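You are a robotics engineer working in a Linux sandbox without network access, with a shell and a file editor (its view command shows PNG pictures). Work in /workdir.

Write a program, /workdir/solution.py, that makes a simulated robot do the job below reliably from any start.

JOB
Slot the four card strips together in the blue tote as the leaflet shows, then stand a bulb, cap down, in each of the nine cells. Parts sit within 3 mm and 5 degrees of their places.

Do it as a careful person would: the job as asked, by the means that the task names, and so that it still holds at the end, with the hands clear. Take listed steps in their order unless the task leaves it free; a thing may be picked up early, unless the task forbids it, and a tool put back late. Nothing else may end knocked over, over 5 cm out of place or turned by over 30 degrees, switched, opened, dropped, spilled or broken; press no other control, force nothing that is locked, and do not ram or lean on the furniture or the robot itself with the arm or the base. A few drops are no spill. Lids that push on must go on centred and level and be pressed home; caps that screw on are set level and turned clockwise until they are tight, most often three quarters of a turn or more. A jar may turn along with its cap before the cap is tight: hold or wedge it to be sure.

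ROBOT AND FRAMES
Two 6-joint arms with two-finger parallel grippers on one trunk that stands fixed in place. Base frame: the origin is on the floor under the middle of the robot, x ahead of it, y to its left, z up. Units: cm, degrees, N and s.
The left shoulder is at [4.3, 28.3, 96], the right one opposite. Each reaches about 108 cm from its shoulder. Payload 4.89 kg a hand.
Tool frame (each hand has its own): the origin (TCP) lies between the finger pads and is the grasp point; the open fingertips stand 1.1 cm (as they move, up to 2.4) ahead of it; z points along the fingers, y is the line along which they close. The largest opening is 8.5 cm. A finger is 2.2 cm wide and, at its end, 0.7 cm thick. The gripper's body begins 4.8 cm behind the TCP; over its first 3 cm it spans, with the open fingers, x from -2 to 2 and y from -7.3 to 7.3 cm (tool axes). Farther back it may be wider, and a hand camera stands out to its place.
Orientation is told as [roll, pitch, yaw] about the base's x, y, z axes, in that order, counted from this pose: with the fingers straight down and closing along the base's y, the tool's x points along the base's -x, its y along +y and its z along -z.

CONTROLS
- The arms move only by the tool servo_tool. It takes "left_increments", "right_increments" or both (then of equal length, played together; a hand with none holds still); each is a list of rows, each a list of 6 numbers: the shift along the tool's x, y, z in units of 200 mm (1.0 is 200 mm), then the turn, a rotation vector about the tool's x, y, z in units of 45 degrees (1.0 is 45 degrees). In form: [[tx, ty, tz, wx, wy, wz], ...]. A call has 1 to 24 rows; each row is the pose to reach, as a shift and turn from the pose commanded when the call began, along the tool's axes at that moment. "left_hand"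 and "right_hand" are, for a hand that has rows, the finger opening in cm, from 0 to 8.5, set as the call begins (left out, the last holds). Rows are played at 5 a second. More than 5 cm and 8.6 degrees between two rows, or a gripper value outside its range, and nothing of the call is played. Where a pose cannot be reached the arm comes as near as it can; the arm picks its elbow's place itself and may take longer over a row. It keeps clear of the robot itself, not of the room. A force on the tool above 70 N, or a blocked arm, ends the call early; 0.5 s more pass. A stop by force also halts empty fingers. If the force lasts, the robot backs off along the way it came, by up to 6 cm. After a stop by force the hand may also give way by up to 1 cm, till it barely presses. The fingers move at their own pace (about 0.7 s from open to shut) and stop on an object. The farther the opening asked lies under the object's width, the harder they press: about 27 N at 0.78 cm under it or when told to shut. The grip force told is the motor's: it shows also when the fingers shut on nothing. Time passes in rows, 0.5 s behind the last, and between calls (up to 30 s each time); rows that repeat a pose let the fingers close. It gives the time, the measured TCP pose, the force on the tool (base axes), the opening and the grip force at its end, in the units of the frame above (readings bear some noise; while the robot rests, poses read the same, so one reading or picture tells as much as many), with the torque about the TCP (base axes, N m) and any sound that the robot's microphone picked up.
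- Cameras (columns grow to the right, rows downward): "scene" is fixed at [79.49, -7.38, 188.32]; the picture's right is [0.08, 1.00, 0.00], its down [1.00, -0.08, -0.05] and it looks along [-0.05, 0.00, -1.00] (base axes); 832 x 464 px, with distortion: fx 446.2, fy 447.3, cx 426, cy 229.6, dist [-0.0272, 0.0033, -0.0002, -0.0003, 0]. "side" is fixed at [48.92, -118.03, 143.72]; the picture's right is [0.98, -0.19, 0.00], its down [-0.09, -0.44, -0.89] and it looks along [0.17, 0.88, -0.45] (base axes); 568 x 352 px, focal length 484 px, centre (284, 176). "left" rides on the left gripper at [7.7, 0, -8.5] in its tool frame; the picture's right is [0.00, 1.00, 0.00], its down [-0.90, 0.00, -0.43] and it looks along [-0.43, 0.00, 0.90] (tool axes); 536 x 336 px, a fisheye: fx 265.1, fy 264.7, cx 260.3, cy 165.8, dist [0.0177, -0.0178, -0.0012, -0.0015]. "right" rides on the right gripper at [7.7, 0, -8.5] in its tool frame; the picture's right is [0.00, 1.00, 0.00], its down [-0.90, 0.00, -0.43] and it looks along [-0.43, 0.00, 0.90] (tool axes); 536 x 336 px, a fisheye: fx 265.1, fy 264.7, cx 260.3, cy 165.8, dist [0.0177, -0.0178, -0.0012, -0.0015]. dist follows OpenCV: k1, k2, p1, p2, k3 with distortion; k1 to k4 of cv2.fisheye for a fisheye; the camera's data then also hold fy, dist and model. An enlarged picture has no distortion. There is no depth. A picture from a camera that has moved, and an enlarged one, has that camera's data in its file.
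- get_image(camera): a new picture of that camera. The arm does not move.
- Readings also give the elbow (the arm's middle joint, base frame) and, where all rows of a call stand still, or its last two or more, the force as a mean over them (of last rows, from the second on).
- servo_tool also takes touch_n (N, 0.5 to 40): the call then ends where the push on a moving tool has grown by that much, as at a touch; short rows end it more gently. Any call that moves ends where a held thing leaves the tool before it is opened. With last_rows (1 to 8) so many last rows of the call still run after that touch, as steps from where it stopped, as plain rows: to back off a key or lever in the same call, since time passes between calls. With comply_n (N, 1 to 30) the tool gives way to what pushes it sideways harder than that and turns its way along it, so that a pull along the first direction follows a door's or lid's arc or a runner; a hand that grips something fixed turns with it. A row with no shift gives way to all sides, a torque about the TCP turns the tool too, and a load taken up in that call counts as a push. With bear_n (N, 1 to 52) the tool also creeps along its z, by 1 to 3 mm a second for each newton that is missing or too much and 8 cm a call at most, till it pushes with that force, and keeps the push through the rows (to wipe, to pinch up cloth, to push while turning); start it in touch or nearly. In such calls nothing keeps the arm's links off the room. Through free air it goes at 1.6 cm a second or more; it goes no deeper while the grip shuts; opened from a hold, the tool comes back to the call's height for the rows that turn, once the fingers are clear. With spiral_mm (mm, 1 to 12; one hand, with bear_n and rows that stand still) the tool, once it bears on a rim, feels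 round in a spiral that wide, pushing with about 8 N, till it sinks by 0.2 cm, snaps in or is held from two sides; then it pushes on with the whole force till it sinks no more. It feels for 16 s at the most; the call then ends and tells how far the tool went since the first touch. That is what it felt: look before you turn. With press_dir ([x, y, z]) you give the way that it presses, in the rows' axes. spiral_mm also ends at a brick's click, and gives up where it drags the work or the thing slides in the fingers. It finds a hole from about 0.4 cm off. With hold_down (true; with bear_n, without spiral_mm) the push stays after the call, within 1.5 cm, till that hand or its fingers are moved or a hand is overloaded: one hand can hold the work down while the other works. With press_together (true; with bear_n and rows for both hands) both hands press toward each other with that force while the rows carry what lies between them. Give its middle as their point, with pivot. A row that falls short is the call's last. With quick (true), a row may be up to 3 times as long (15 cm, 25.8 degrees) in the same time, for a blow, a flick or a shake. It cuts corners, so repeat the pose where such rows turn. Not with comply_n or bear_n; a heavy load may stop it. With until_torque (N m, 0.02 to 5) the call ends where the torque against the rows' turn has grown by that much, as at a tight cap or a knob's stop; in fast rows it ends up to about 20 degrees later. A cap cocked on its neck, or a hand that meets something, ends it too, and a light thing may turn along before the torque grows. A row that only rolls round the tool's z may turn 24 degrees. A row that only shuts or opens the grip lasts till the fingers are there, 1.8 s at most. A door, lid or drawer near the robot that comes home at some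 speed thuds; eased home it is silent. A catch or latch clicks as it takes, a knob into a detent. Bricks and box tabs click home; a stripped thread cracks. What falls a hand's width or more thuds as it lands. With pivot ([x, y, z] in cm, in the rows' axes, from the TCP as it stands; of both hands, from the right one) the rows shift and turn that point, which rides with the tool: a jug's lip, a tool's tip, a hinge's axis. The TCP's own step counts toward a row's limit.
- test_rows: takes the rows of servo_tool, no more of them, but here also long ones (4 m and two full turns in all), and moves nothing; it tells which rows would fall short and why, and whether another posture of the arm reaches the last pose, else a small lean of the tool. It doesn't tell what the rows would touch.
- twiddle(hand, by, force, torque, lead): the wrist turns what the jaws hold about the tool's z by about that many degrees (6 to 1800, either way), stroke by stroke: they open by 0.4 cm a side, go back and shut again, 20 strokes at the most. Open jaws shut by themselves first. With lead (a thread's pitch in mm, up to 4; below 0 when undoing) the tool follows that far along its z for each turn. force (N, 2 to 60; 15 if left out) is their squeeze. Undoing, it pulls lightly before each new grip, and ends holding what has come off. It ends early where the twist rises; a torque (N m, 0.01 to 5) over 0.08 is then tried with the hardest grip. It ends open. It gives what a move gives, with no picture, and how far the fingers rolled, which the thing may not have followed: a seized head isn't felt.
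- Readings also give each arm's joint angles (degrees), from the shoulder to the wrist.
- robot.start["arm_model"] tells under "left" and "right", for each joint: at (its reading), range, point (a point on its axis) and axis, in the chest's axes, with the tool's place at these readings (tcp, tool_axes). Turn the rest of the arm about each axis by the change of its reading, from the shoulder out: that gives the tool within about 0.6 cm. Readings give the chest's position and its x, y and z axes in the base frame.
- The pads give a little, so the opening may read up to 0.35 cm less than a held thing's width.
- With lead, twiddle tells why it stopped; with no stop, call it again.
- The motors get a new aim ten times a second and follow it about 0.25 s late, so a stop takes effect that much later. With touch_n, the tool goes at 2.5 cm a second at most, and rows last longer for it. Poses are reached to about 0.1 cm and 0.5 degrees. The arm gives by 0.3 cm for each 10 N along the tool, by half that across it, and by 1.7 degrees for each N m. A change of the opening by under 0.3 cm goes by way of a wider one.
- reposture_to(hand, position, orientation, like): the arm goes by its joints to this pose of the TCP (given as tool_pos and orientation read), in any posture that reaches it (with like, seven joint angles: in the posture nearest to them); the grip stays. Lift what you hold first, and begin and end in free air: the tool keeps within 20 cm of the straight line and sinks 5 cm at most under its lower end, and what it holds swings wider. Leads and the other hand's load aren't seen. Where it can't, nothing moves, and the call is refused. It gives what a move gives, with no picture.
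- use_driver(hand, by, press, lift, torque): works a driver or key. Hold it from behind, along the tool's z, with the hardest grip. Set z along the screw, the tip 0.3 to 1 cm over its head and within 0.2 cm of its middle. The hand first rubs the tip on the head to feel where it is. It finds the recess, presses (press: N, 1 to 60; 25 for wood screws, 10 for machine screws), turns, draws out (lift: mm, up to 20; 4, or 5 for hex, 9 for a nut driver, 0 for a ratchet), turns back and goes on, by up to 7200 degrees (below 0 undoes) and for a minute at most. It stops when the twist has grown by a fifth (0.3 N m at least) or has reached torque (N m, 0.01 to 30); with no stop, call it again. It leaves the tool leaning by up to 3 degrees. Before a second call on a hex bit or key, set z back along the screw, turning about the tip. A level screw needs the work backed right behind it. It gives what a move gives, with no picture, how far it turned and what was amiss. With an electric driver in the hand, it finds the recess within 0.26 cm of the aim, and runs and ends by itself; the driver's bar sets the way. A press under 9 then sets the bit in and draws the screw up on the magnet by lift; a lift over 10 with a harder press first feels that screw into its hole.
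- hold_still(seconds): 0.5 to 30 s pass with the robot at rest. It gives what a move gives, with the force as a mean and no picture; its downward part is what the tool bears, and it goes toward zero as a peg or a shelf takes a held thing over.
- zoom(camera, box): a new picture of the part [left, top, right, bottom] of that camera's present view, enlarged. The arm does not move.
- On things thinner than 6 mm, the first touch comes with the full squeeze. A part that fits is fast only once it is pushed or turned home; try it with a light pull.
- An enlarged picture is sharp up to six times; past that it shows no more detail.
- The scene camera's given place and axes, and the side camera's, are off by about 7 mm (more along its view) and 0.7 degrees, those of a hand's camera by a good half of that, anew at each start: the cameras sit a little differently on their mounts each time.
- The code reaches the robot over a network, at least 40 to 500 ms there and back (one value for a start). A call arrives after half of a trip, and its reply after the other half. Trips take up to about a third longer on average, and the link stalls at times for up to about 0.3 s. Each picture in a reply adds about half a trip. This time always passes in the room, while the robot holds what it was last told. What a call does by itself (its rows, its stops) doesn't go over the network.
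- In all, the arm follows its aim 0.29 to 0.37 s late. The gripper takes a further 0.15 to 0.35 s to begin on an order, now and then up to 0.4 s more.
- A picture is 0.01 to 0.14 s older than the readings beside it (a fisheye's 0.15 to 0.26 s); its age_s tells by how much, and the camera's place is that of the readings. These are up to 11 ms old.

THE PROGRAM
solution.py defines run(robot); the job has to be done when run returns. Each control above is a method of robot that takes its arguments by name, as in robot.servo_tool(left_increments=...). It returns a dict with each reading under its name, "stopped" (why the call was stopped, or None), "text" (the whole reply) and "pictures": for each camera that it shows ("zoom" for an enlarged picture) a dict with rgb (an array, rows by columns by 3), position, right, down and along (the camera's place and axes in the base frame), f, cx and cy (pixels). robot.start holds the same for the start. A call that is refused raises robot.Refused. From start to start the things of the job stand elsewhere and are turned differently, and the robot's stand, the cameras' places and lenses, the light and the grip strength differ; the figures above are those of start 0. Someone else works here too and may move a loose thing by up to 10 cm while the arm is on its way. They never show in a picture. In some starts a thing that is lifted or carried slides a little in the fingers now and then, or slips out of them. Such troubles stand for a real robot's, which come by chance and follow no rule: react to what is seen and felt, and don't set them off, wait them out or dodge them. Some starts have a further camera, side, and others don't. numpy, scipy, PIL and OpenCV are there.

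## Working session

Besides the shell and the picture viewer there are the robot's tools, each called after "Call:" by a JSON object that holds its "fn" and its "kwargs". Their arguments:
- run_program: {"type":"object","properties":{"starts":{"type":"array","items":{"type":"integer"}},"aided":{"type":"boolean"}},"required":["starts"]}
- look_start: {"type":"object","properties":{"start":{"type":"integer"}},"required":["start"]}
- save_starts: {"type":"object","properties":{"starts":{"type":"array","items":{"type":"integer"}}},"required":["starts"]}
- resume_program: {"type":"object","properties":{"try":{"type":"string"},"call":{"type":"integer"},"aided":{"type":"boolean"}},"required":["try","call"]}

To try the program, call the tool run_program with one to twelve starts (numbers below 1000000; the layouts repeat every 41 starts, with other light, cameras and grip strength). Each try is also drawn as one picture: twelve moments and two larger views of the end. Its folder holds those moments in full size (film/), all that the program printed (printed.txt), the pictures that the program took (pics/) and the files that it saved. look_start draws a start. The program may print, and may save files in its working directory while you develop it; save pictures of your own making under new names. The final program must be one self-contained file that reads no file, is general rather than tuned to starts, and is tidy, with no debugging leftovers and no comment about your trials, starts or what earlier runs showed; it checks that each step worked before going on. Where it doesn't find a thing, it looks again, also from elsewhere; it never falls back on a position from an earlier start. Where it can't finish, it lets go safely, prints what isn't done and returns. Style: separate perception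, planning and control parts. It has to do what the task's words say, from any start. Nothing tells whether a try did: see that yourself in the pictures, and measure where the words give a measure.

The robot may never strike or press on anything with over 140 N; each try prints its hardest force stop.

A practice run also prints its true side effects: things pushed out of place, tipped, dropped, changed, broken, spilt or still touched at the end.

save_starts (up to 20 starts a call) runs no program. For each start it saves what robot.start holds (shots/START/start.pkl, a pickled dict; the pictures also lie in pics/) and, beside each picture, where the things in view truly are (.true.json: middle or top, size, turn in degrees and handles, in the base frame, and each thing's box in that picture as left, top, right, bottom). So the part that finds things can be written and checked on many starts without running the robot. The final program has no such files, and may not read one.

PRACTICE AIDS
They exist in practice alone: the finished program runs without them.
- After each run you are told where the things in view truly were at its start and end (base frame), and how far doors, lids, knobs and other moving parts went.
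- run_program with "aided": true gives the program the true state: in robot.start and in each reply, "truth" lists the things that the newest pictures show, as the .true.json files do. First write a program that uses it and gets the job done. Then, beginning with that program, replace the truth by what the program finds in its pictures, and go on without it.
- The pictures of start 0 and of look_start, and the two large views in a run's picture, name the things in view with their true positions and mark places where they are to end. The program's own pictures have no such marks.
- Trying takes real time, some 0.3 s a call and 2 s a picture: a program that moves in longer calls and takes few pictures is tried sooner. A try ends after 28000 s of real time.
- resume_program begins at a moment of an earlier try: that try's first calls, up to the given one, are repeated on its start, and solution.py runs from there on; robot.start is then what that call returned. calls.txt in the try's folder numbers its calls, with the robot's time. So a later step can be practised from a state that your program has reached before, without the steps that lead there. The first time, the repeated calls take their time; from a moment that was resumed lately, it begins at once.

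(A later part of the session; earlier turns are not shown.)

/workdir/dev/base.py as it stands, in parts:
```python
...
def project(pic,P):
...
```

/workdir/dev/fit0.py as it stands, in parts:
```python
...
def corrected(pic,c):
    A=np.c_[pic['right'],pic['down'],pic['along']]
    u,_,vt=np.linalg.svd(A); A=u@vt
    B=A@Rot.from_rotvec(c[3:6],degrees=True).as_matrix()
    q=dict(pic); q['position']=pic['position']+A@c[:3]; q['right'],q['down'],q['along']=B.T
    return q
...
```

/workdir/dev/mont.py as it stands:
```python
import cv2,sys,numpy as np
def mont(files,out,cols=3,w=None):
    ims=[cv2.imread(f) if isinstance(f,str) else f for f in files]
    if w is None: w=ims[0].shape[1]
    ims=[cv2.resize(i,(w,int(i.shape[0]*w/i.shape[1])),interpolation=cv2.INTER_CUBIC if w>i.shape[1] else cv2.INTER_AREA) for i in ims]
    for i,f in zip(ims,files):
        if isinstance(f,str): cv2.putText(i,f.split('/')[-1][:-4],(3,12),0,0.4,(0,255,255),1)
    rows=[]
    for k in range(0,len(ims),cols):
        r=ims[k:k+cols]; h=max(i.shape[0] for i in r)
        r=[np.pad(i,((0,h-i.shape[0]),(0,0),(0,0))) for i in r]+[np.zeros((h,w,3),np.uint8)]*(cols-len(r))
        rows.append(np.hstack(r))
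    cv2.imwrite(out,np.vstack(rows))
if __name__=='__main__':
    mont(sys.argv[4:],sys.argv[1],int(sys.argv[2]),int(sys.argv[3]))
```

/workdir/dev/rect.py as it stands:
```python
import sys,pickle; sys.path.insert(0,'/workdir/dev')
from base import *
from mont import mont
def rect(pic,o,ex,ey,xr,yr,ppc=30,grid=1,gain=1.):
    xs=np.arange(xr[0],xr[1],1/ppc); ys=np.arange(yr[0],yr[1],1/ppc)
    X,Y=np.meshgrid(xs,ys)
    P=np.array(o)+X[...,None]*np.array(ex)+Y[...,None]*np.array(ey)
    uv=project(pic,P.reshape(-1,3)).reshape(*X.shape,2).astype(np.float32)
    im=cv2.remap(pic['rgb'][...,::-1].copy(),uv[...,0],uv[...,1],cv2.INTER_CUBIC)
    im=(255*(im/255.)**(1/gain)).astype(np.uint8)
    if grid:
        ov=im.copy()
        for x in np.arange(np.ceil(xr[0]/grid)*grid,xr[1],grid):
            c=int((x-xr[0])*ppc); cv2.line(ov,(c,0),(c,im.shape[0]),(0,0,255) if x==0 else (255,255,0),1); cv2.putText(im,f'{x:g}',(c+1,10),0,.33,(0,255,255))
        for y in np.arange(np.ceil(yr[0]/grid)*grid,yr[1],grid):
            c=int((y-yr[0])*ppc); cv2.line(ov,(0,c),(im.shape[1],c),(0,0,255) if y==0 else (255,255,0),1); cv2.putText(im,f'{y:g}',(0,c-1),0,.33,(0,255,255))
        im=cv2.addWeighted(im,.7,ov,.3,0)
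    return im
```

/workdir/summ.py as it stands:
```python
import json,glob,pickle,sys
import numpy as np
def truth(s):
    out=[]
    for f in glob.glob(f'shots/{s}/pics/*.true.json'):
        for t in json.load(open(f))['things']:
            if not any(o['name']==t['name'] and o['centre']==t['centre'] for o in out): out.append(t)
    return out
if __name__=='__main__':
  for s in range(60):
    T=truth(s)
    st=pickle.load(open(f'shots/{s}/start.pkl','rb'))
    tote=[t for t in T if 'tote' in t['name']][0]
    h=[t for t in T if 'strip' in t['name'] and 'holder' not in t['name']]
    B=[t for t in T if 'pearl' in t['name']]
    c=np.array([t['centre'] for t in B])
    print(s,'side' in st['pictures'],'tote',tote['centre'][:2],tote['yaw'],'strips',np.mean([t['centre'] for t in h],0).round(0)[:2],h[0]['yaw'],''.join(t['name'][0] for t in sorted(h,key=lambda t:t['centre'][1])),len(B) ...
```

Call:
{"fn": "run_program", "kwargs": {"starts": [0,1,4,5,8,9], "aided": true}}

```text
start 0: the program ran to its end; ended at 275 s after 122 calls; force stops 0; side effects: none; picture: runs/007_start0/film.png
truly, at the start (base frame, cm): divider tote middle [78.7, 1.2, 76.8], turned 180.0 degrees; white partition strip middle [71.4, 39.6, 78.1], turned 28.0 degrees; brown partition strip middle [73.8, 35.2, 78.1], turned 28.0 degrees; white partition strip middle [76.2, 30.8, 78.1], turned 28.0 degrees; brown partition strip middle [78.5, 26.4, 78.1], turned 28.0 degrees; pearl bulb middle [91.9, -15.3, 78.4], turned -171.0 degrees; pearl bulb middle [93.8, -24.3, 78.4], turned -66.0 degrees; pearl bulb middle [77.4, -33.5, 79.0], turned 4.0 degrees; pearl bulb middle [61.0, -0.6, 78.4], turned 65.0 degrees; pearl bulb middle [61.5, -30.8, 78.4], turned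 -115.0 degrees; pearl bulb middle [94.8, -35.6, 78.4], turned 14.0 degrees; pearl bulb middle [69.5, -17.5, 79.0], turned 132.0 degrees; pearl bulb middle [60.6, -15.8, 78.4], turned 110.0 degrees; pearl bulb middle [80.7, -42.5, 78.4], turned -2.0 degrees; strip holder middle [75.0, 33.0, 75.3], turned -62.0 degrees; bulb carrier middle [77.5, -25.5, 75.4], turned -90.0 degrees
truly, at the end (base frame, cm): divider tote middle [78.7, 1.2, 76.8], turned 180.0 degrees; white partition strip middle [71.5, 39.5, 78.1], turned 28.0 degrees; brown partition strip middle [73.7, 35.1, 78.1], turned 28.0 degrees; white partition strip middle [76.1, 30.6, 78.1], turned 28.0 degrees; brown partition strip middle [78.5, 26.4, 78.1], turned 28.0 degrees; pearl bulb middle [91.9, -15.3, 78.4], turned -171.0 degrees; pearl bulb middle [93.8, -24.3, 78.4], turned -66.0 degrees; pearl bulb middle [77.5, -33.5, 79.0], turned 4.0 degrees; pearl bulb middle [61.1, -0.6, 78.4], turned 65.0 degrees; pearl bulb middle [61.5, -30.8, 78.4], turned -115.0 degrees; pearl bulb middle [94.7, -35.6, 78.4], turned 14.0 degrees; pearl bulb middle [69.4, -17.6, 79.0], turned 132.0 degrees; pearl bulb middle [60.7, -15.8, 78.4], turned 110.0 degrees; pearl bulb middle [80.8, -42.6, 78.4], turned -2.0 degrees; bulb carrier middle [77.5, -25.5, 75.4], turned -90.0 degrees; strip holder middle [75.0, 33.0, 75.3], turned -62.0 degrees
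   slide partition strip back 17.0 [-0.04 -0.02  0.49  0.    0.  ]
   STOP put 21.6 stopped in row 8 (left hand): the force on the tool changed by as much []
   STOP put 44.7 stopped in row 8 (left hand): the force on the tool changed by as much []
   STOP put 67.9 stopped in row 8 (left hand): the force on the tool changed by as much []
   STOP put 91.9 stopped in row 8 (left hand): the force on the tool changed by as much []
   slide pearl back 165.9 [ 0.11 -0.03 -0.85 -1.    0.  ]
11 trips; err rms [0.1  0.11 0.09 0.14 0.07 0.11]

start 1: the program ran to its end; ended at 288 s after 119 calls; force stops 0; side effects: none; picture: runs/007_start1/film.png
truly, at the start (base frame, cm): divider tote middle [75.6, 7.3, 76.8], turned -11.0 degrees; white partition strip middle [75.7, 42.4, 78.1], turned 11.0 degrees; brown partition strip middle [76.7, 37.5, 78.1], turned 11.0 degrees; white partition strip middle [77.6, 32.6, 78.1], turned 11.0 degrees; brown partition strip middle [78.6, 27.7, 78.1], turned 11.0 degrees; pearl bulb middle [100.3, -19.1, 78.4], turned 73.0 degrees; pearl bulb middle [61.4, -32.7, 78.4], turned 119.0 degrees; pearl bulb middle [72.9, -41.9, 78.4], turned -52.0 degrees; pearl bulb middle [61.3, -24.4, 78.4], turned 52.0 degrees; pearl bulb middle [88.9, -11.6, 78.4], turned 93.0 degrees; pearl bulb middle [104.0, -29.4, 78.4], turned 69.0 degrees; pearl bulb middle [82.4, -43.8, 78.4], turned -80.0 degrees; pearl bulb middle [61.2, -12.7, 78.4], turned 20.0 degrees; pearl bulb middle [93.3, -41.5, 78.4], turned 159.0 degrees; bulb carrier middle [77.5, -25.5, 75.4], turned -90.0 degrees; strip holder middle [77.1, 35.1, 75.3], turned -79.0 degrees
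truly, at the end (base frame, cm): divider tote middle [75.6, 7.3, 76.8], turned -11.0 degrees; white partition strip middle [76.5, 17.1, 79.7], turned 13.0 degrees; brown partition strip middle [76.8, 37.5, 78.1], turned 11.0 degrees; white partition strip middle [77.7, 32.6, 78.1], turned 11.0 degrees; brown partition strip middle [78.7, 27.6, 78.1], turned 11.0 degrees; pearl bulb middle [100.3, -19.1, 78.4], turned 73.0 degrees; pearl bulb middle [61.4, -32.6, 78.4], turned 119.0 degrees; pearl bulb middle [72.9, -42.0, 78.4], turned -52.0 degrees; pearl bulb middle [61.2, -24.4, 78.4], turned 52.0 degrees; pearl bulb middle [89.0, -11.7, 78.4], turned 93.0 degrees; pearl bulb middle [104.0, -29.4, 78.4], turned 69.0 degrees; pearl bulb middle [82.3, -43.8, 78.4], turned -80.0 degrees; pearl bulb middle [63.9, -9.3, 76.0], turned -32.0 degrees; pearl bulb middle [93.3, -41.3, 78.4], turned 159.0 degrees; bulb carrier middle [77.5, -25.5, 75.4], turned -90.0 degrees; strip holder middle [77.2, 35.0, 75.3], turned -79.0 degrees
   slide partition strip lift 9.4 [-0.04 -0.1   0.55  0.    0.  ]
   STOP carry 13.0 stopped in row 12 (left hand): the held thing left the tool; the comma []
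   LOST partition strip [([76.5, 17.1, 79.7], 90)]
   slide pearl lift 243.6 [ 0.09 -0.08 11.07  0.    0.  ]
   slide pearl carry 246.3 [ 14.21 -19.78  -0.21   0.     0.  ]
   slide pearl low 247.4 [ 0.01 -0.07 -2.02  0.    0.  ]
   slide pearl rise 248.6 [ 0.02 -0.01  2.09  0.    0.  ]
   slide pearl back 251.3 [-14.21  19.8    0.14   0.     0.  ]
   slide pearl back 278.5 [ 0.02 -0.09 -0.51  0.    0.  ]
11 trips; err rms [0.09 0.08 0.08 0.08 0.08 0.07]

start 4: the program ran to its end; ended at 291 s after 122 calls; force stops 0; side effects: none; picture: runs/007_start4/film.png
truly, at the start (base frame, cm): divider tote middle [79.6, 15.3, 76.8], turned 0.0 degrees; white partition strip middle [80.6, 53.0, 78.1], turned 13.0 degrees; brown partition strip middle [81.7, 48.2, 78.1], turned 13.0 degrees; white partition strip middle [82.8, 43.3, 78.1], turned 13.0 degrees; brown partition strip middle [83.9, 38.4, 78.1], turned 13.0 degrees; pearl bulb middle [88.3, -2.6, 78.4], turned 99.0 degrees; pearl bulb middle [85.5, -15.5, 79.0], turned -53.0 degrees; pearl bulb middle [97.7, -23.3, 78.4], turned 110.0 degrees; pearl bulb middle [77.5, -7.5, 79.0], turned 21.0 degrees; pearl bulb middle [77.5, -15.5, 79.0], turned 58.0 degrees; pearl bulb middle [79.9, -36.5, 78.4], turned 175.0 degrees; pearl bulb middle [61.4, -8.8, 78.4], turned -146.0 degrees; pearl bulb middle [74.7, -28.7, 78.4], turned 18.0 degrees; pearl bulb middle [60.0, -26.3, 78.4], turned 90.0 degrees; bulb carrier middle [77.5, -15.5, 75.4], turned -90.0 degrees; strip holder middle [82.2, 45.7, 75.3], turned -77.0 degrees
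truly, at the end (base frame, cm): divider tote middle [79.6, 15.3, 76.8], turned 0.0 degrees; white partition strip middle [80.5, 53.2, 78.1], turned 13.0 degrees; brown partition strip middle [81.5, 48.3, 78.1], turned 13.0 degrees; white partition strip middle [82.7, 43.4, 78.1], turned 13.0 degrees; brown partition strip middle [83.8, 38.5, 78.1], turned 13.0 degrees; pearl bulb middle [88.3, -2.6, 78.4], turned 99.0 degrees; pearl bulb middle [85.5, -15.4, 79.0], turned -53.0 degrees; pearl bulb middle [97.7, -23.3, 78.4], turned 110.0 degrees; pearl bulb middle [77.6, -7.5, 79.0], turned 21.0 degrees; pearl bulb middle [77.6, -15.5, 79.0], turned 58.0 degrees; pearl bulb middle [79.9, -36.5, 78.4], turned 175.0 degrees; pearl bulb middle [61.3, -8.8, 78.4], turned -146.0 degrees; pearl bulb middle [74.9, -28.8, 78.4], turned 18.0 degrees; pearl bulb middle [60.0, -26.3, 78.4], turned 90.0 degrees; bulb carrier middle [77.5, -15.5, 75.4], turned -90.0 degrees; strip holder middle [82.2, 45.8, 75.3], turned -77.0 degrees
   STOP put 48.8 stopped in row 8 (left hand): the force on the tool changed by as much []
   slide partition strip carry 63.1 [-0.04 -0.04  0.36  0.    0.  ]
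   STOP put 73.4 stopped in row 8 (left hand): the force on the tool changed by as much []
   slide pearl carry 220.6 [-0.05 -0.08 -0.25  0.    0.  ]
11 trips; err rms [0.47 1.86 0.44 0.17 0.22 0.12]

start 5: the program ran to its end; ended at 348 s after 144 calls; force stops 0; side effects: none; picture: runs/007_start5/film.png
truly, at the start (base frame, cm): divider tote middle [74.7, -4.8, 76.8], turned -90.0 degrees; white partition strip middle [66.6, 28.7, 78.1], turned 11.0 degrees; brown partition strip middle [67.5, 23.8, 78.1], turned 11.0 degrees; white partition strip middle [68.5, 18.9, 78.1], turned 11.0 degrees; brown partition strip middle [69.4, 13.9, 78.1], turned 11.0 degrees; pearl bulb middle [93.3, -33.3, 78.4], turned 116.0 degrees; pearl bulb middle [75.9, -34.4, 79.0], turned 115.0 degrees; pearl bulb middle [75.9, -43.9, 79.0], turned -39.0 degrees; pearl bulb middle [56.1, -6.9, 78.4], turned 29.0 degrees; pearl bulb middle [86.4, -54.2, 78.4], turned -139.0 degrees; pearl bulb middle [55.6, -41.0, 78.4], turned 50.0 degrees; pearl bulb middle [80.0, -22.8, 78.4], turned 8.0 degrees; pearl bulb middle [57.8, -19.4, 78.4], turned 101.0 degrees; pearl bulb middle [57.1, -56.3, 78.4], turned 140.0 degrees; bulb carrier middle [72.5, -35.5, 75.4], turned -90.0 degrees; strip holder middle [68.0, 21.3, 75.3], turned -79.0 degrees
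truly, at the end (base frame, cm): divider tote middle [74.7, -4.8, 76.8], turned -90.0 degrees; white partition strip middle [66.5, 28.8, 78.1], turned 11.0 degrees; brown partition strip middle [67.5, 23.9, 78.1], turned 11.0 degrees; white partition strip middle [68.4, 18.9, 78.1], turned 11.0 degrees; brown partition strip middle [69.5, 13.9, 78.1], turned 11.0 degrees; pearl bulb middle [93.3, -33.3, 78.4], turned 116.0 degrees; pearl bulb middle [75.9, -34.3, 79.0], turned 115.0 degrees; pearl bulb middle [75.9, -43.9, 79.0], turned -39.0 degrees; pearl bulb middle [56.0, -6.9, 78.4], turned 29.0 degrees; pearl bulb middle [86.5, -54.2, 78.4], turned -139.0 degrees; pearl bulb middle [55.6, -40.9, 78.4], turned 50.0 degrees; pearl bulb middle [80.0, -22.8, 78.4], turned 8.0 degrees; pearl bulb middle [57.8, -19.4, 78.4], turned 101.0 degrees; pearl bulb middle [57.0, -56.2, 78.4], turned 140.0 degrees; bulb carrier middle [72.5, -35.5, 75.4], turned -90.0 degrees; strip holder middle [68.0, 21.3, 75.3], turned -79.0 degrees
   STOP put 96.1 stopped in row 8 (left hand): the force on the tool changed by as much []
   slide pearl back 338.1 [ 0.   -0.04 -0.61  0.    0.  ]
13 trips; err rms [0.06 0.05 0.05 0.11 0.12 0.13]

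start 8: the program ran to its end; ended at 378 s after 144 calls; force stops 0; side effects: none; picture: runs/007_start8/film.png
truly, at the start (base frame, cm): divider tote middle [67.5, 0.6, 76.8], turned 96.0 degrees; white partition strip middle [67.2, 38.5, 78.1], turned -10.0 degrees; brown partition strip middle [66.3, 33.5, 78.1], turned -10.0 degrees; white partition strip middle [65.4, 28.6, 78.1], turned -10.0 degrees; brown partition strip middle [64.6, 23.7, 78.1], turned -10.0 degrees; pearl bulb middle [58.8, -28.6, 78.4], turned -103.0 degrees; pearl bulb middle [92.4, -28.6, 78.4], turned -116.0 degrees; pearl bulb middle [85.8, -49.0, 78.4], turned 164.0 degrees; pearl bulb middle [67.6, -26.9, 79.0], turned -21.0 degrees; pearl bulb middle [58.2, -51.0, 78.4], turned 21.0 degrees; pearl bulb middle [75.5, -35.0, 79.0], turned -173.0 degrees; pearl bulb middle [67.8, -48.3, 78.4], turned 169.0 degrees; pearl bulb middle [91.3, -37.3, 78.4], turned 99.0 degrees; pearl bulb middle [67.9, -37.5, 79.0], turned 52.0 degrees; bulb carrier middle [72.5, -30.5, 75.4], turned -90.0 degrees; strip holder middle [65.9, 31.1, 75.3], turned -100.0 degrees
truly, at the end (base frame, cm): divider tote middle [67.5, 0.6, 76.8], turned 96.0 degrees; white partition strip middle [67.2, 38.3, 78.1], turned -10.0 degrees; brown partition strip middle [66.3, 33.7, 78.1], turned -10.0 degrees; white partition strip middle [65.4, 28.6, 78.1], turned -10.0 degrees; brown partition strip middle [64.6, 23.7, 78.1], turned -10.0 degrees; pearl bulb middle [58.7, -28.6, 78.4], turned -103.0 degrees; pearl bulb middle [92.4, -28.6, 78.4], turned -116.0 degrees; pearl bulb middle [85.9, -49.0, 78.4], turned 164.0 degrees; pearl bulb middle [67.6, -26.8, 79.0], turned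 -21.0 degrees; pearl bulb middle [58.3, -50.9, 78.4], turned 21.0 degrees; pearl bulb middle [75.5, -34.9, 79.0], turned -173.0 degrees; pearl bulb middle [67.8, -48.3, 78.4], turned 169.0 degrees; pearl bulb middle [91.2, -37.5, 78.4], turned 99.0 degrees; pearl bulb middle [67.9, -37.5, 79.0], turned 52.0 degrees; bulb carrier middle [72.5, -30.5, 75.4], turned -90.0 degrees; strip holder middle [65.9, 31.0, 75.3], turned -100.0 degrees
   STOP put 134.2 stopped in row 8 (right hand): the force on the tool changed by as muc []
13 trips; err rms [0.08 0.09 0.1  0.06 0.07 0.11]

start 9: the program ran to its end; ended at 327 s after 144 calls; force stops 0; side effects: none; picture: runs/007_start9/film.png
truly, at the start (base frame, cm): divider tote middle [66.7, 2.5, 76.8], turned -1.0 degrees; white partition strip middle [72.4, 39.6, 78.1], turned -5.0 degrees; brown partition strip middle [72.0, 34.6, 78.1], turned -5.0 degrees; white partition strip middle [71.6, 29.6, 78.1], turned -5.0 degrees; brown partition strip middle [71.2, 24.7, 78.1], turned -5.0 degrees; pearl bulb middle [75.5, -22.5, 79.0], turned -90.0 degrees; pearl bulb middle [50.9, -23.2, 78.4], turned 13.0 degrees; pearl bulb middle [83.8, -42.3, 78.4], turned -85.0 degrees; pearl bulb middle [65.0, -20.3, 79.0], turned -178.0 degrees; pearl bulb middle [70.7, -31.0, 79.0], turned -63.0 degrees; pearl bulb middle [72.8, -45.5, 78.4], turned -99.0 degrees; pearl bulb middle [58.3, -13.4, 78.4], turned -90.0 degrees; pearl bulb middle [76.8, -14.7, 78.4], turned 24.0 degrees; pearl bulb middle [50.0, -42.5, 78.4], turned 107.0 degrees; strip holder middle [71.8, 32.1, 75.3], turned -95.0 degrees; bulb carrier middle [67.5, -30.5, 75.4], turned -90.0 degrees
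truly, at the end (base frame, cm): divider tote middle [66.7, 2.5, 76.8], turned -1.0 degrees; white partition strip middle [72.5, 39.8, 78.1], turned -5.0 degrees; brown partition strip middle [72.0, 34.8, 78.1], turned -5.0 degrees; white partition strip middle [71.6, 29.8, 78.1], turned -5.0 degrees; brown partition strip middle [71.2, 24.7, 78.1], turned -5.0 degrees; pearl bulb middle [75.5, -22.5, 79.0], turned -90.0 degrees; pearl bulb middle [50.9, -23.2, 78.4], turned 13.0 degrees; pearl bulb middle [83.8, -42.3, 78.4], turned -85.0 degrees; pearl bulb middle [64.9, -20.3, 79.0], turned -178.0 degrees; pearl bulb middle [70.8, -31.1, 79.0], turned -63.0 degrees; pearl bulb middle [72.8, -45.5, 78.4], turned -99.0 degrees; pearl bulb middle [58.4, -13.4, 78.4], turned -90.0 degrees; pearl bulb middle [76.8, -14.7, 78.4], turned 24.0 degrees; pearl bulb middle [50.1, -42.5, 78.4], turned 107.0 degrees; bulb carrier middle [67.5, -30.5, 75.4], turned -90.0 degrees; strip holder middle [71.8, 32.2, 75.3], turned -95.0 degrees
   slide pearl carry 161.7 [-0.05  0.05 -0.41 -1.    0.  ]
   slide pearl carry 187.5 [-0.03  0.03 -0.34  0.    0.  ]
   slide pearl carry 211.6 [-0.05 -0.01 -0.45 -1.    0.1 ]
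   slide pearl back 216.8 [ 0.06  0.04 -0.51  1.   -0.1 ]
   slide pearl carry 237.9 [-0.04 -0.   -0.62  0.    0.  ]
13 trips; err rms [0.05 0.05 0.07 0.13 0.11 0.07]
```

```bash
cd /workdir; grep -n -B4 -A3 'lift 243.6' runs/007_start1/log.txt; head -24 runs/007_start8/log.txt; ls runs/007_start1/film; python3 dev/mont.py view/a.png 3 600 $(ls runs/007_start1/film/*.png | sed -n '2p;10p;11p')
```

```text
94-up 233.8 [-0.07  0.06 -0.09  0.   -0.1   0.  ] 7.01 0.0
95-above 236.7 [-0.09  0.04  0.13 -0.1  -0.2  -0.  ] 7.01 0.0
96-down 238.8 [ 0.02 -0.05  0.04  0.    0.    0.  ] 7.01 0.0
97-close 241.9 [ 0.01 -0.05  0.03  0.   -0.1   0.  ] 0.0 30.4
98:lift 243.6 [ 0.08  0.03  0.1   0.   -0.1   0.  ] 0.0 30.5
99-carry 246.3 [-0.08 -0.16 -0.13 -0.1   0.    0.  ] 0.0 30.9
100-low 247.4 [-0.07 -0.12 -0.12  0.    0.    0.  ] 0.0 30.1
101-rise 248.6 [-0.08 -0.11 -0.01  0.   -0.1   0.  ] 0.0 30.7
above 2.7 [-0.02 -0.07  0.18 -0.13 -0.18  0.3 ] 3.03 0.0
down 5.0 [-0.03  0.02  0.   -0.02 -0.1  -0.2 ] 3.03 0.0
close 7.8 [-0.05  0.03 -0.05 -0.02 -0.1  -0.2 ] 0.27 33.7
lift 9.7 [-0.01  0.01 -0.07 -0.02 -0.1  -0.2 ] 0.27 33.6
carry 13.3 [-0.03  0.01 -0.2  -0.02 -0.1  -0.2 ] 0.27 33.5
low 14.6 [-0.09  0.05 -0.09 -0.02 -0.1  -0.2 ] 0.27 33.7
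rise 15.9 [-0.01 -0.01 -0.07  0.    0.   -0.2 ] 0.27 34.0
back 19.6 [ 0.03  0.01 -0.03 -0.12 -0.08 -0.2 ] 0.27 33.4
put 25.0 [-0.07 -0.1  -0.02 -0.02 -0.1  -0.2 ] 0.27 33.8
open 27.5 [-0.06 -0.09  0.01 -0.02 -0.1  -0.2 ] 3.02 0.0
up 29.2 [-0.03 -0.05 -0.06 -0.02 -0.1  -0.2 ] 3.02 0.1
above 30.6 [ 0.   -0.01  0.1   0.08 -0.12 -0.2 ] 3.02 0.1
down 33.0 [-0.03 -0.02  0.08 -0.12 -0.08 -0.2 ] 3.02 0.0
close 35.8 [-0.03 -0.02  0.09 -0.02 -0.1  -0.2 ] 0.3 33.1
lift 37.7 [-0.09  0.15  0.07 -0.12 -0.08 -0.2 ] 0.3 33.7
carry 41.0 [ 0.   -0.18 -0.08 -0.02 -0.1  -0.2 ] 0.3 33.5
low 42.2 [-0.08 -0.1  -0.03 -0.12 -0.08 -0.2 ] 0.3 33.5
rise 43.5 [ 0.03 -0.12  0.01  0.    0.   -0.2 ] 0.3 33.3
back 46.7 [-0.03  0.18  0.03 -0.12 -0.08 -0.2 ] 0.3 33.6
put 52.0 [-0.13 -0.02 -0.01 -0.02 -0.1  -0.2 ] 0.3 33.9
open 54.5 [-0.13 -0.02  0.   -0.02 -0.1  -0.2 ] 3.03 0.0
up 56.2 [-0.18 -0.01  0.15 -0.04 -0.2  -0.2 ] 3.03 0.1
above 57.6 [-0.21  0.02  0.    0.08 -0.12 -0.2 ] 3.03 0.0
down 59.9 [ 0.01 -0.02  0.01 -0.1   0.02 -0.2 ] 3.03 0.1
00_0s.png
01_15s.png
02_35s.png
03_64s.png
04_83s.png
05_101s.png
06_120s.png
07_143s.png
08_170s.png
09_218s.png
10_258s.png
11_288s.png
```

View /workdir/view/a.png

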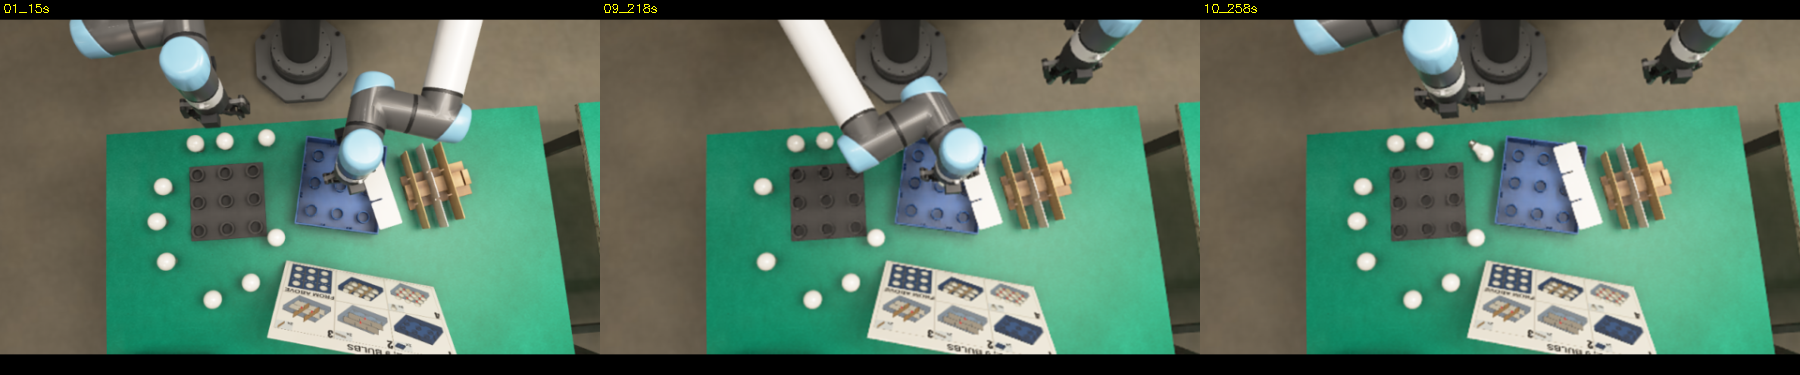

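```bash
cd /workdir; python3 dev/mont.py view/a.png 5 330 $(for s in 12 13 15 16 19 20 21 24 26 27 29 31 33 36 38; do echo shots/$s/pics/000_right.png; done) $(for s in 14 17 22 25 28 30 32 35 39 40; do echo shots/$s/pics/000_left.png; done); python3 - <<'E'
import pickle,numpy as np
P=np.array([np.r_[(p:=pickle.load(open(f'shots/{s}/start.pkl','rb'))['pictures']['scene'])['position'],p['f'],p['along']] for s in range(60)])
np.set_printoptions(precision=2,suppress=True); print(P.min(0),P.max(0)); print(P[0],P[41])
P=np.array([np.r_[(p:=pickle.load(open(f'shots/{s}/start.pkl','rb'))['pictures']['left'])['f'],p['cx'],p['cy'],p['dist']] for s in range(60)]);print(P.min(0),P.max(0))
E
```

```text
[ 29.49 -37.52 178.5  354.3   -0.25  -0.34  -1.  ] [101.02  51.03 218.73 610.9    0.36   0.32  -0.91]
[ 79.49  -7.38 188.32 446.2   -0.05   0.    -1.  ] [ 50.23 -29.86 181.66 384.     0.19   0.19  -0.96]
[265.1  260.3  165.8    0.02  -0.02  -0.    -0.  ] [265.1  260.3  165.8    0.02  -0.02  -0.    -0.  ]
```

View /workdir/view/a.png

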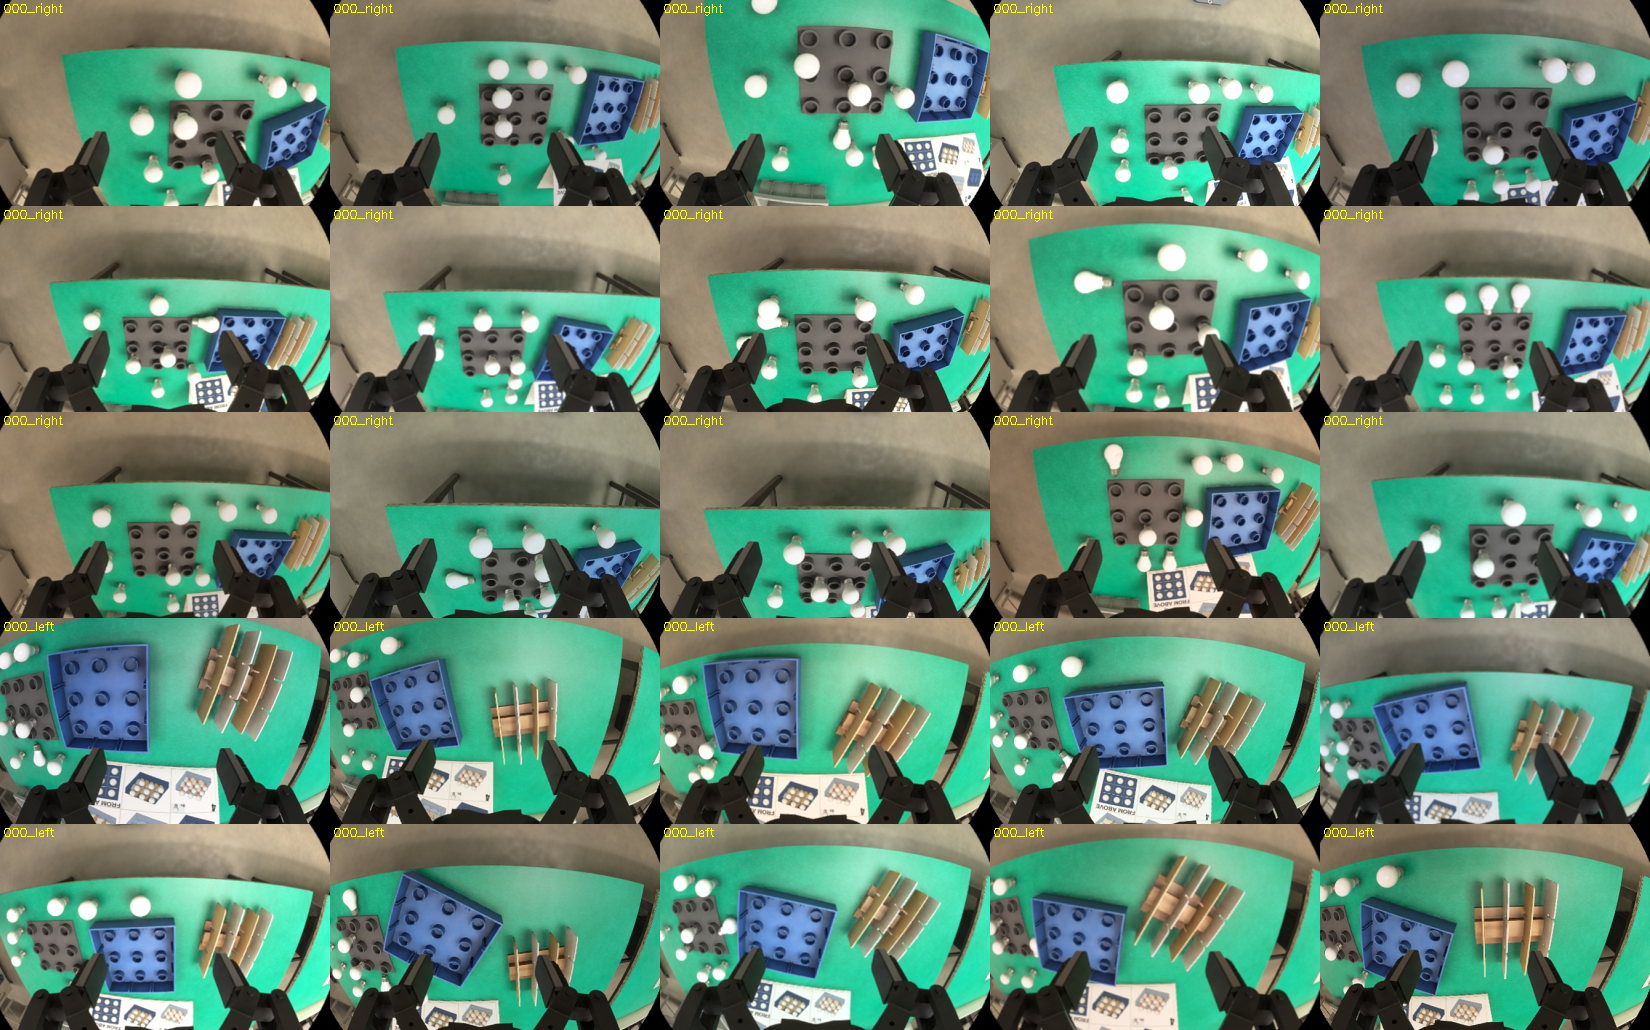

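```bash
cd /workdir
python3 - <<'E'
import sys,json; sys.path.insert(0,'dev')
from fit0 import *
L=lambda n,r='005': pickle.load(open(f'runs/{r}_start0/{n}.pkl','rb'))
def J(n):
    p=json.load(open(f'runs/004_start0/pics/{n}.json')); p={k:np.array(v) if isinstance(v,list) else v for k,v in p.items()}; p['rgb']=cv2.imread(f'runs/004_start0/pics/{n}.png')[...,::-1]; return p
def C(p,h):
    q=corrected(p,{'l':np.array([-0.171,-0.193,-0.497,0.016,-0.05,-0.58]),'r':np.array([0.689,-0.119,0.113,-0.143,0.338,0.757])}[h]); q['cx']-=.5;q['cy']-=.5; return q
p,r,t=L('bobs','006'); p=C(p,'l'); o=np.array(r['right_tool_pos'])-[0,0,7.8]
d=o+[0,0,3]-p['position']; print('elev',np.degrees(np.arctan2(-d[2],np.hypot(*d[:2])))); e=np.array([-d[1],d[0],0]); e/=np.linalg.norm(e)
a=rect(p,o,e,[0,0,-1],(-3,3),(-9.4,1),55,.5,1)
b=rect(C(L('carrier0_z2')[0],'r'),[77.5,-25.5,76.8],[0,1,0],[1,0,0],(-3,3),(-3,7.4),55,.5,1.5)
u=np.array([np.cos(np.radians(28)),np.sin(np.radians(28)),0])
c=rect(C(J('023_left'),'l'),[75,33,76.6],[-u[1],u[0],0],u,(-12,12),(-13,13),22,1,1)
cv2.imwrite('view/a.png',np.hstack([a[:570],b[:570],c[:570]]))
# leaflet corners by triangulation
def ray(p,uv):
    from scipy.optimize import least_squares
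    B=np.c_[p['right'],p['down'],p['along']]
    f=lambda a: project(p,p['position']+B@np.r_[np.sinc(np.hypot(*a)/np.pi)*a,np.cos(np.hypot(*a))])[0]-uv
    a=least_squares(f,[.01,.01]).x; return B@np.r_[np.sinc(np.hypot(*a)/np.pi)*a,np.cos(np.hypot(*a))]
def tri(obs):
    A=np.zeros((3,3));b=np.zeros(3)
    for p,uv in obs:
        d=ray(p,np.array(uv)); M=np.eye(3)-np.outer(d,d); A+=M; b+=M@p['position']
    return np.linalg.solve(A,b)
l0=C(L('leaf0')[0],'l');l1=C(L('leaf1')[0],'l');sd=L('side')[0];sc=L('scene')[0]
cs=[tri([(l0,(133,112)),(l1,(205,183)),(sc,(399,362))]),tri([(l0,(348,115)),(l1,(285,50)),(sc,(556,312))]),tri([(l0,(125,275)),(l1,(251,293)),(sc,(413,468))][:2]),tri([(l0,(350,273)),(sc,(617,402)),(sd,(366,70))])]
print(np.array(cs),np.linalg.norm(cs[0]-cs[1]),np.linalg.norm(cs[1]-cs[3]),np.linalg.norm(cs[0]-cs[2]))
from summ import truth
for s in range(60):
    p=pickle.load(open(f'shots/{s}/start.pkl','rb'))['pictures']['scene']; T=truth(s)
    uv=project(p,[t['centre'] for t in T]); m=np.minimum(uv,[832,464]-uv).min(1)
    if m.min()<35: print(s,T[m.argmin()]['name'],m.min().round(),end='; ')
E
```

```text
elev 10.331942025305652
[[107.605 -16.197  73.613]
 [ 97.267  24.963  74.447]
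 [120.501 -10.998 101.958]
 [107.31   26.699 103.448]] 42.446540419657 30.740295758626647 31.571666821375175
```

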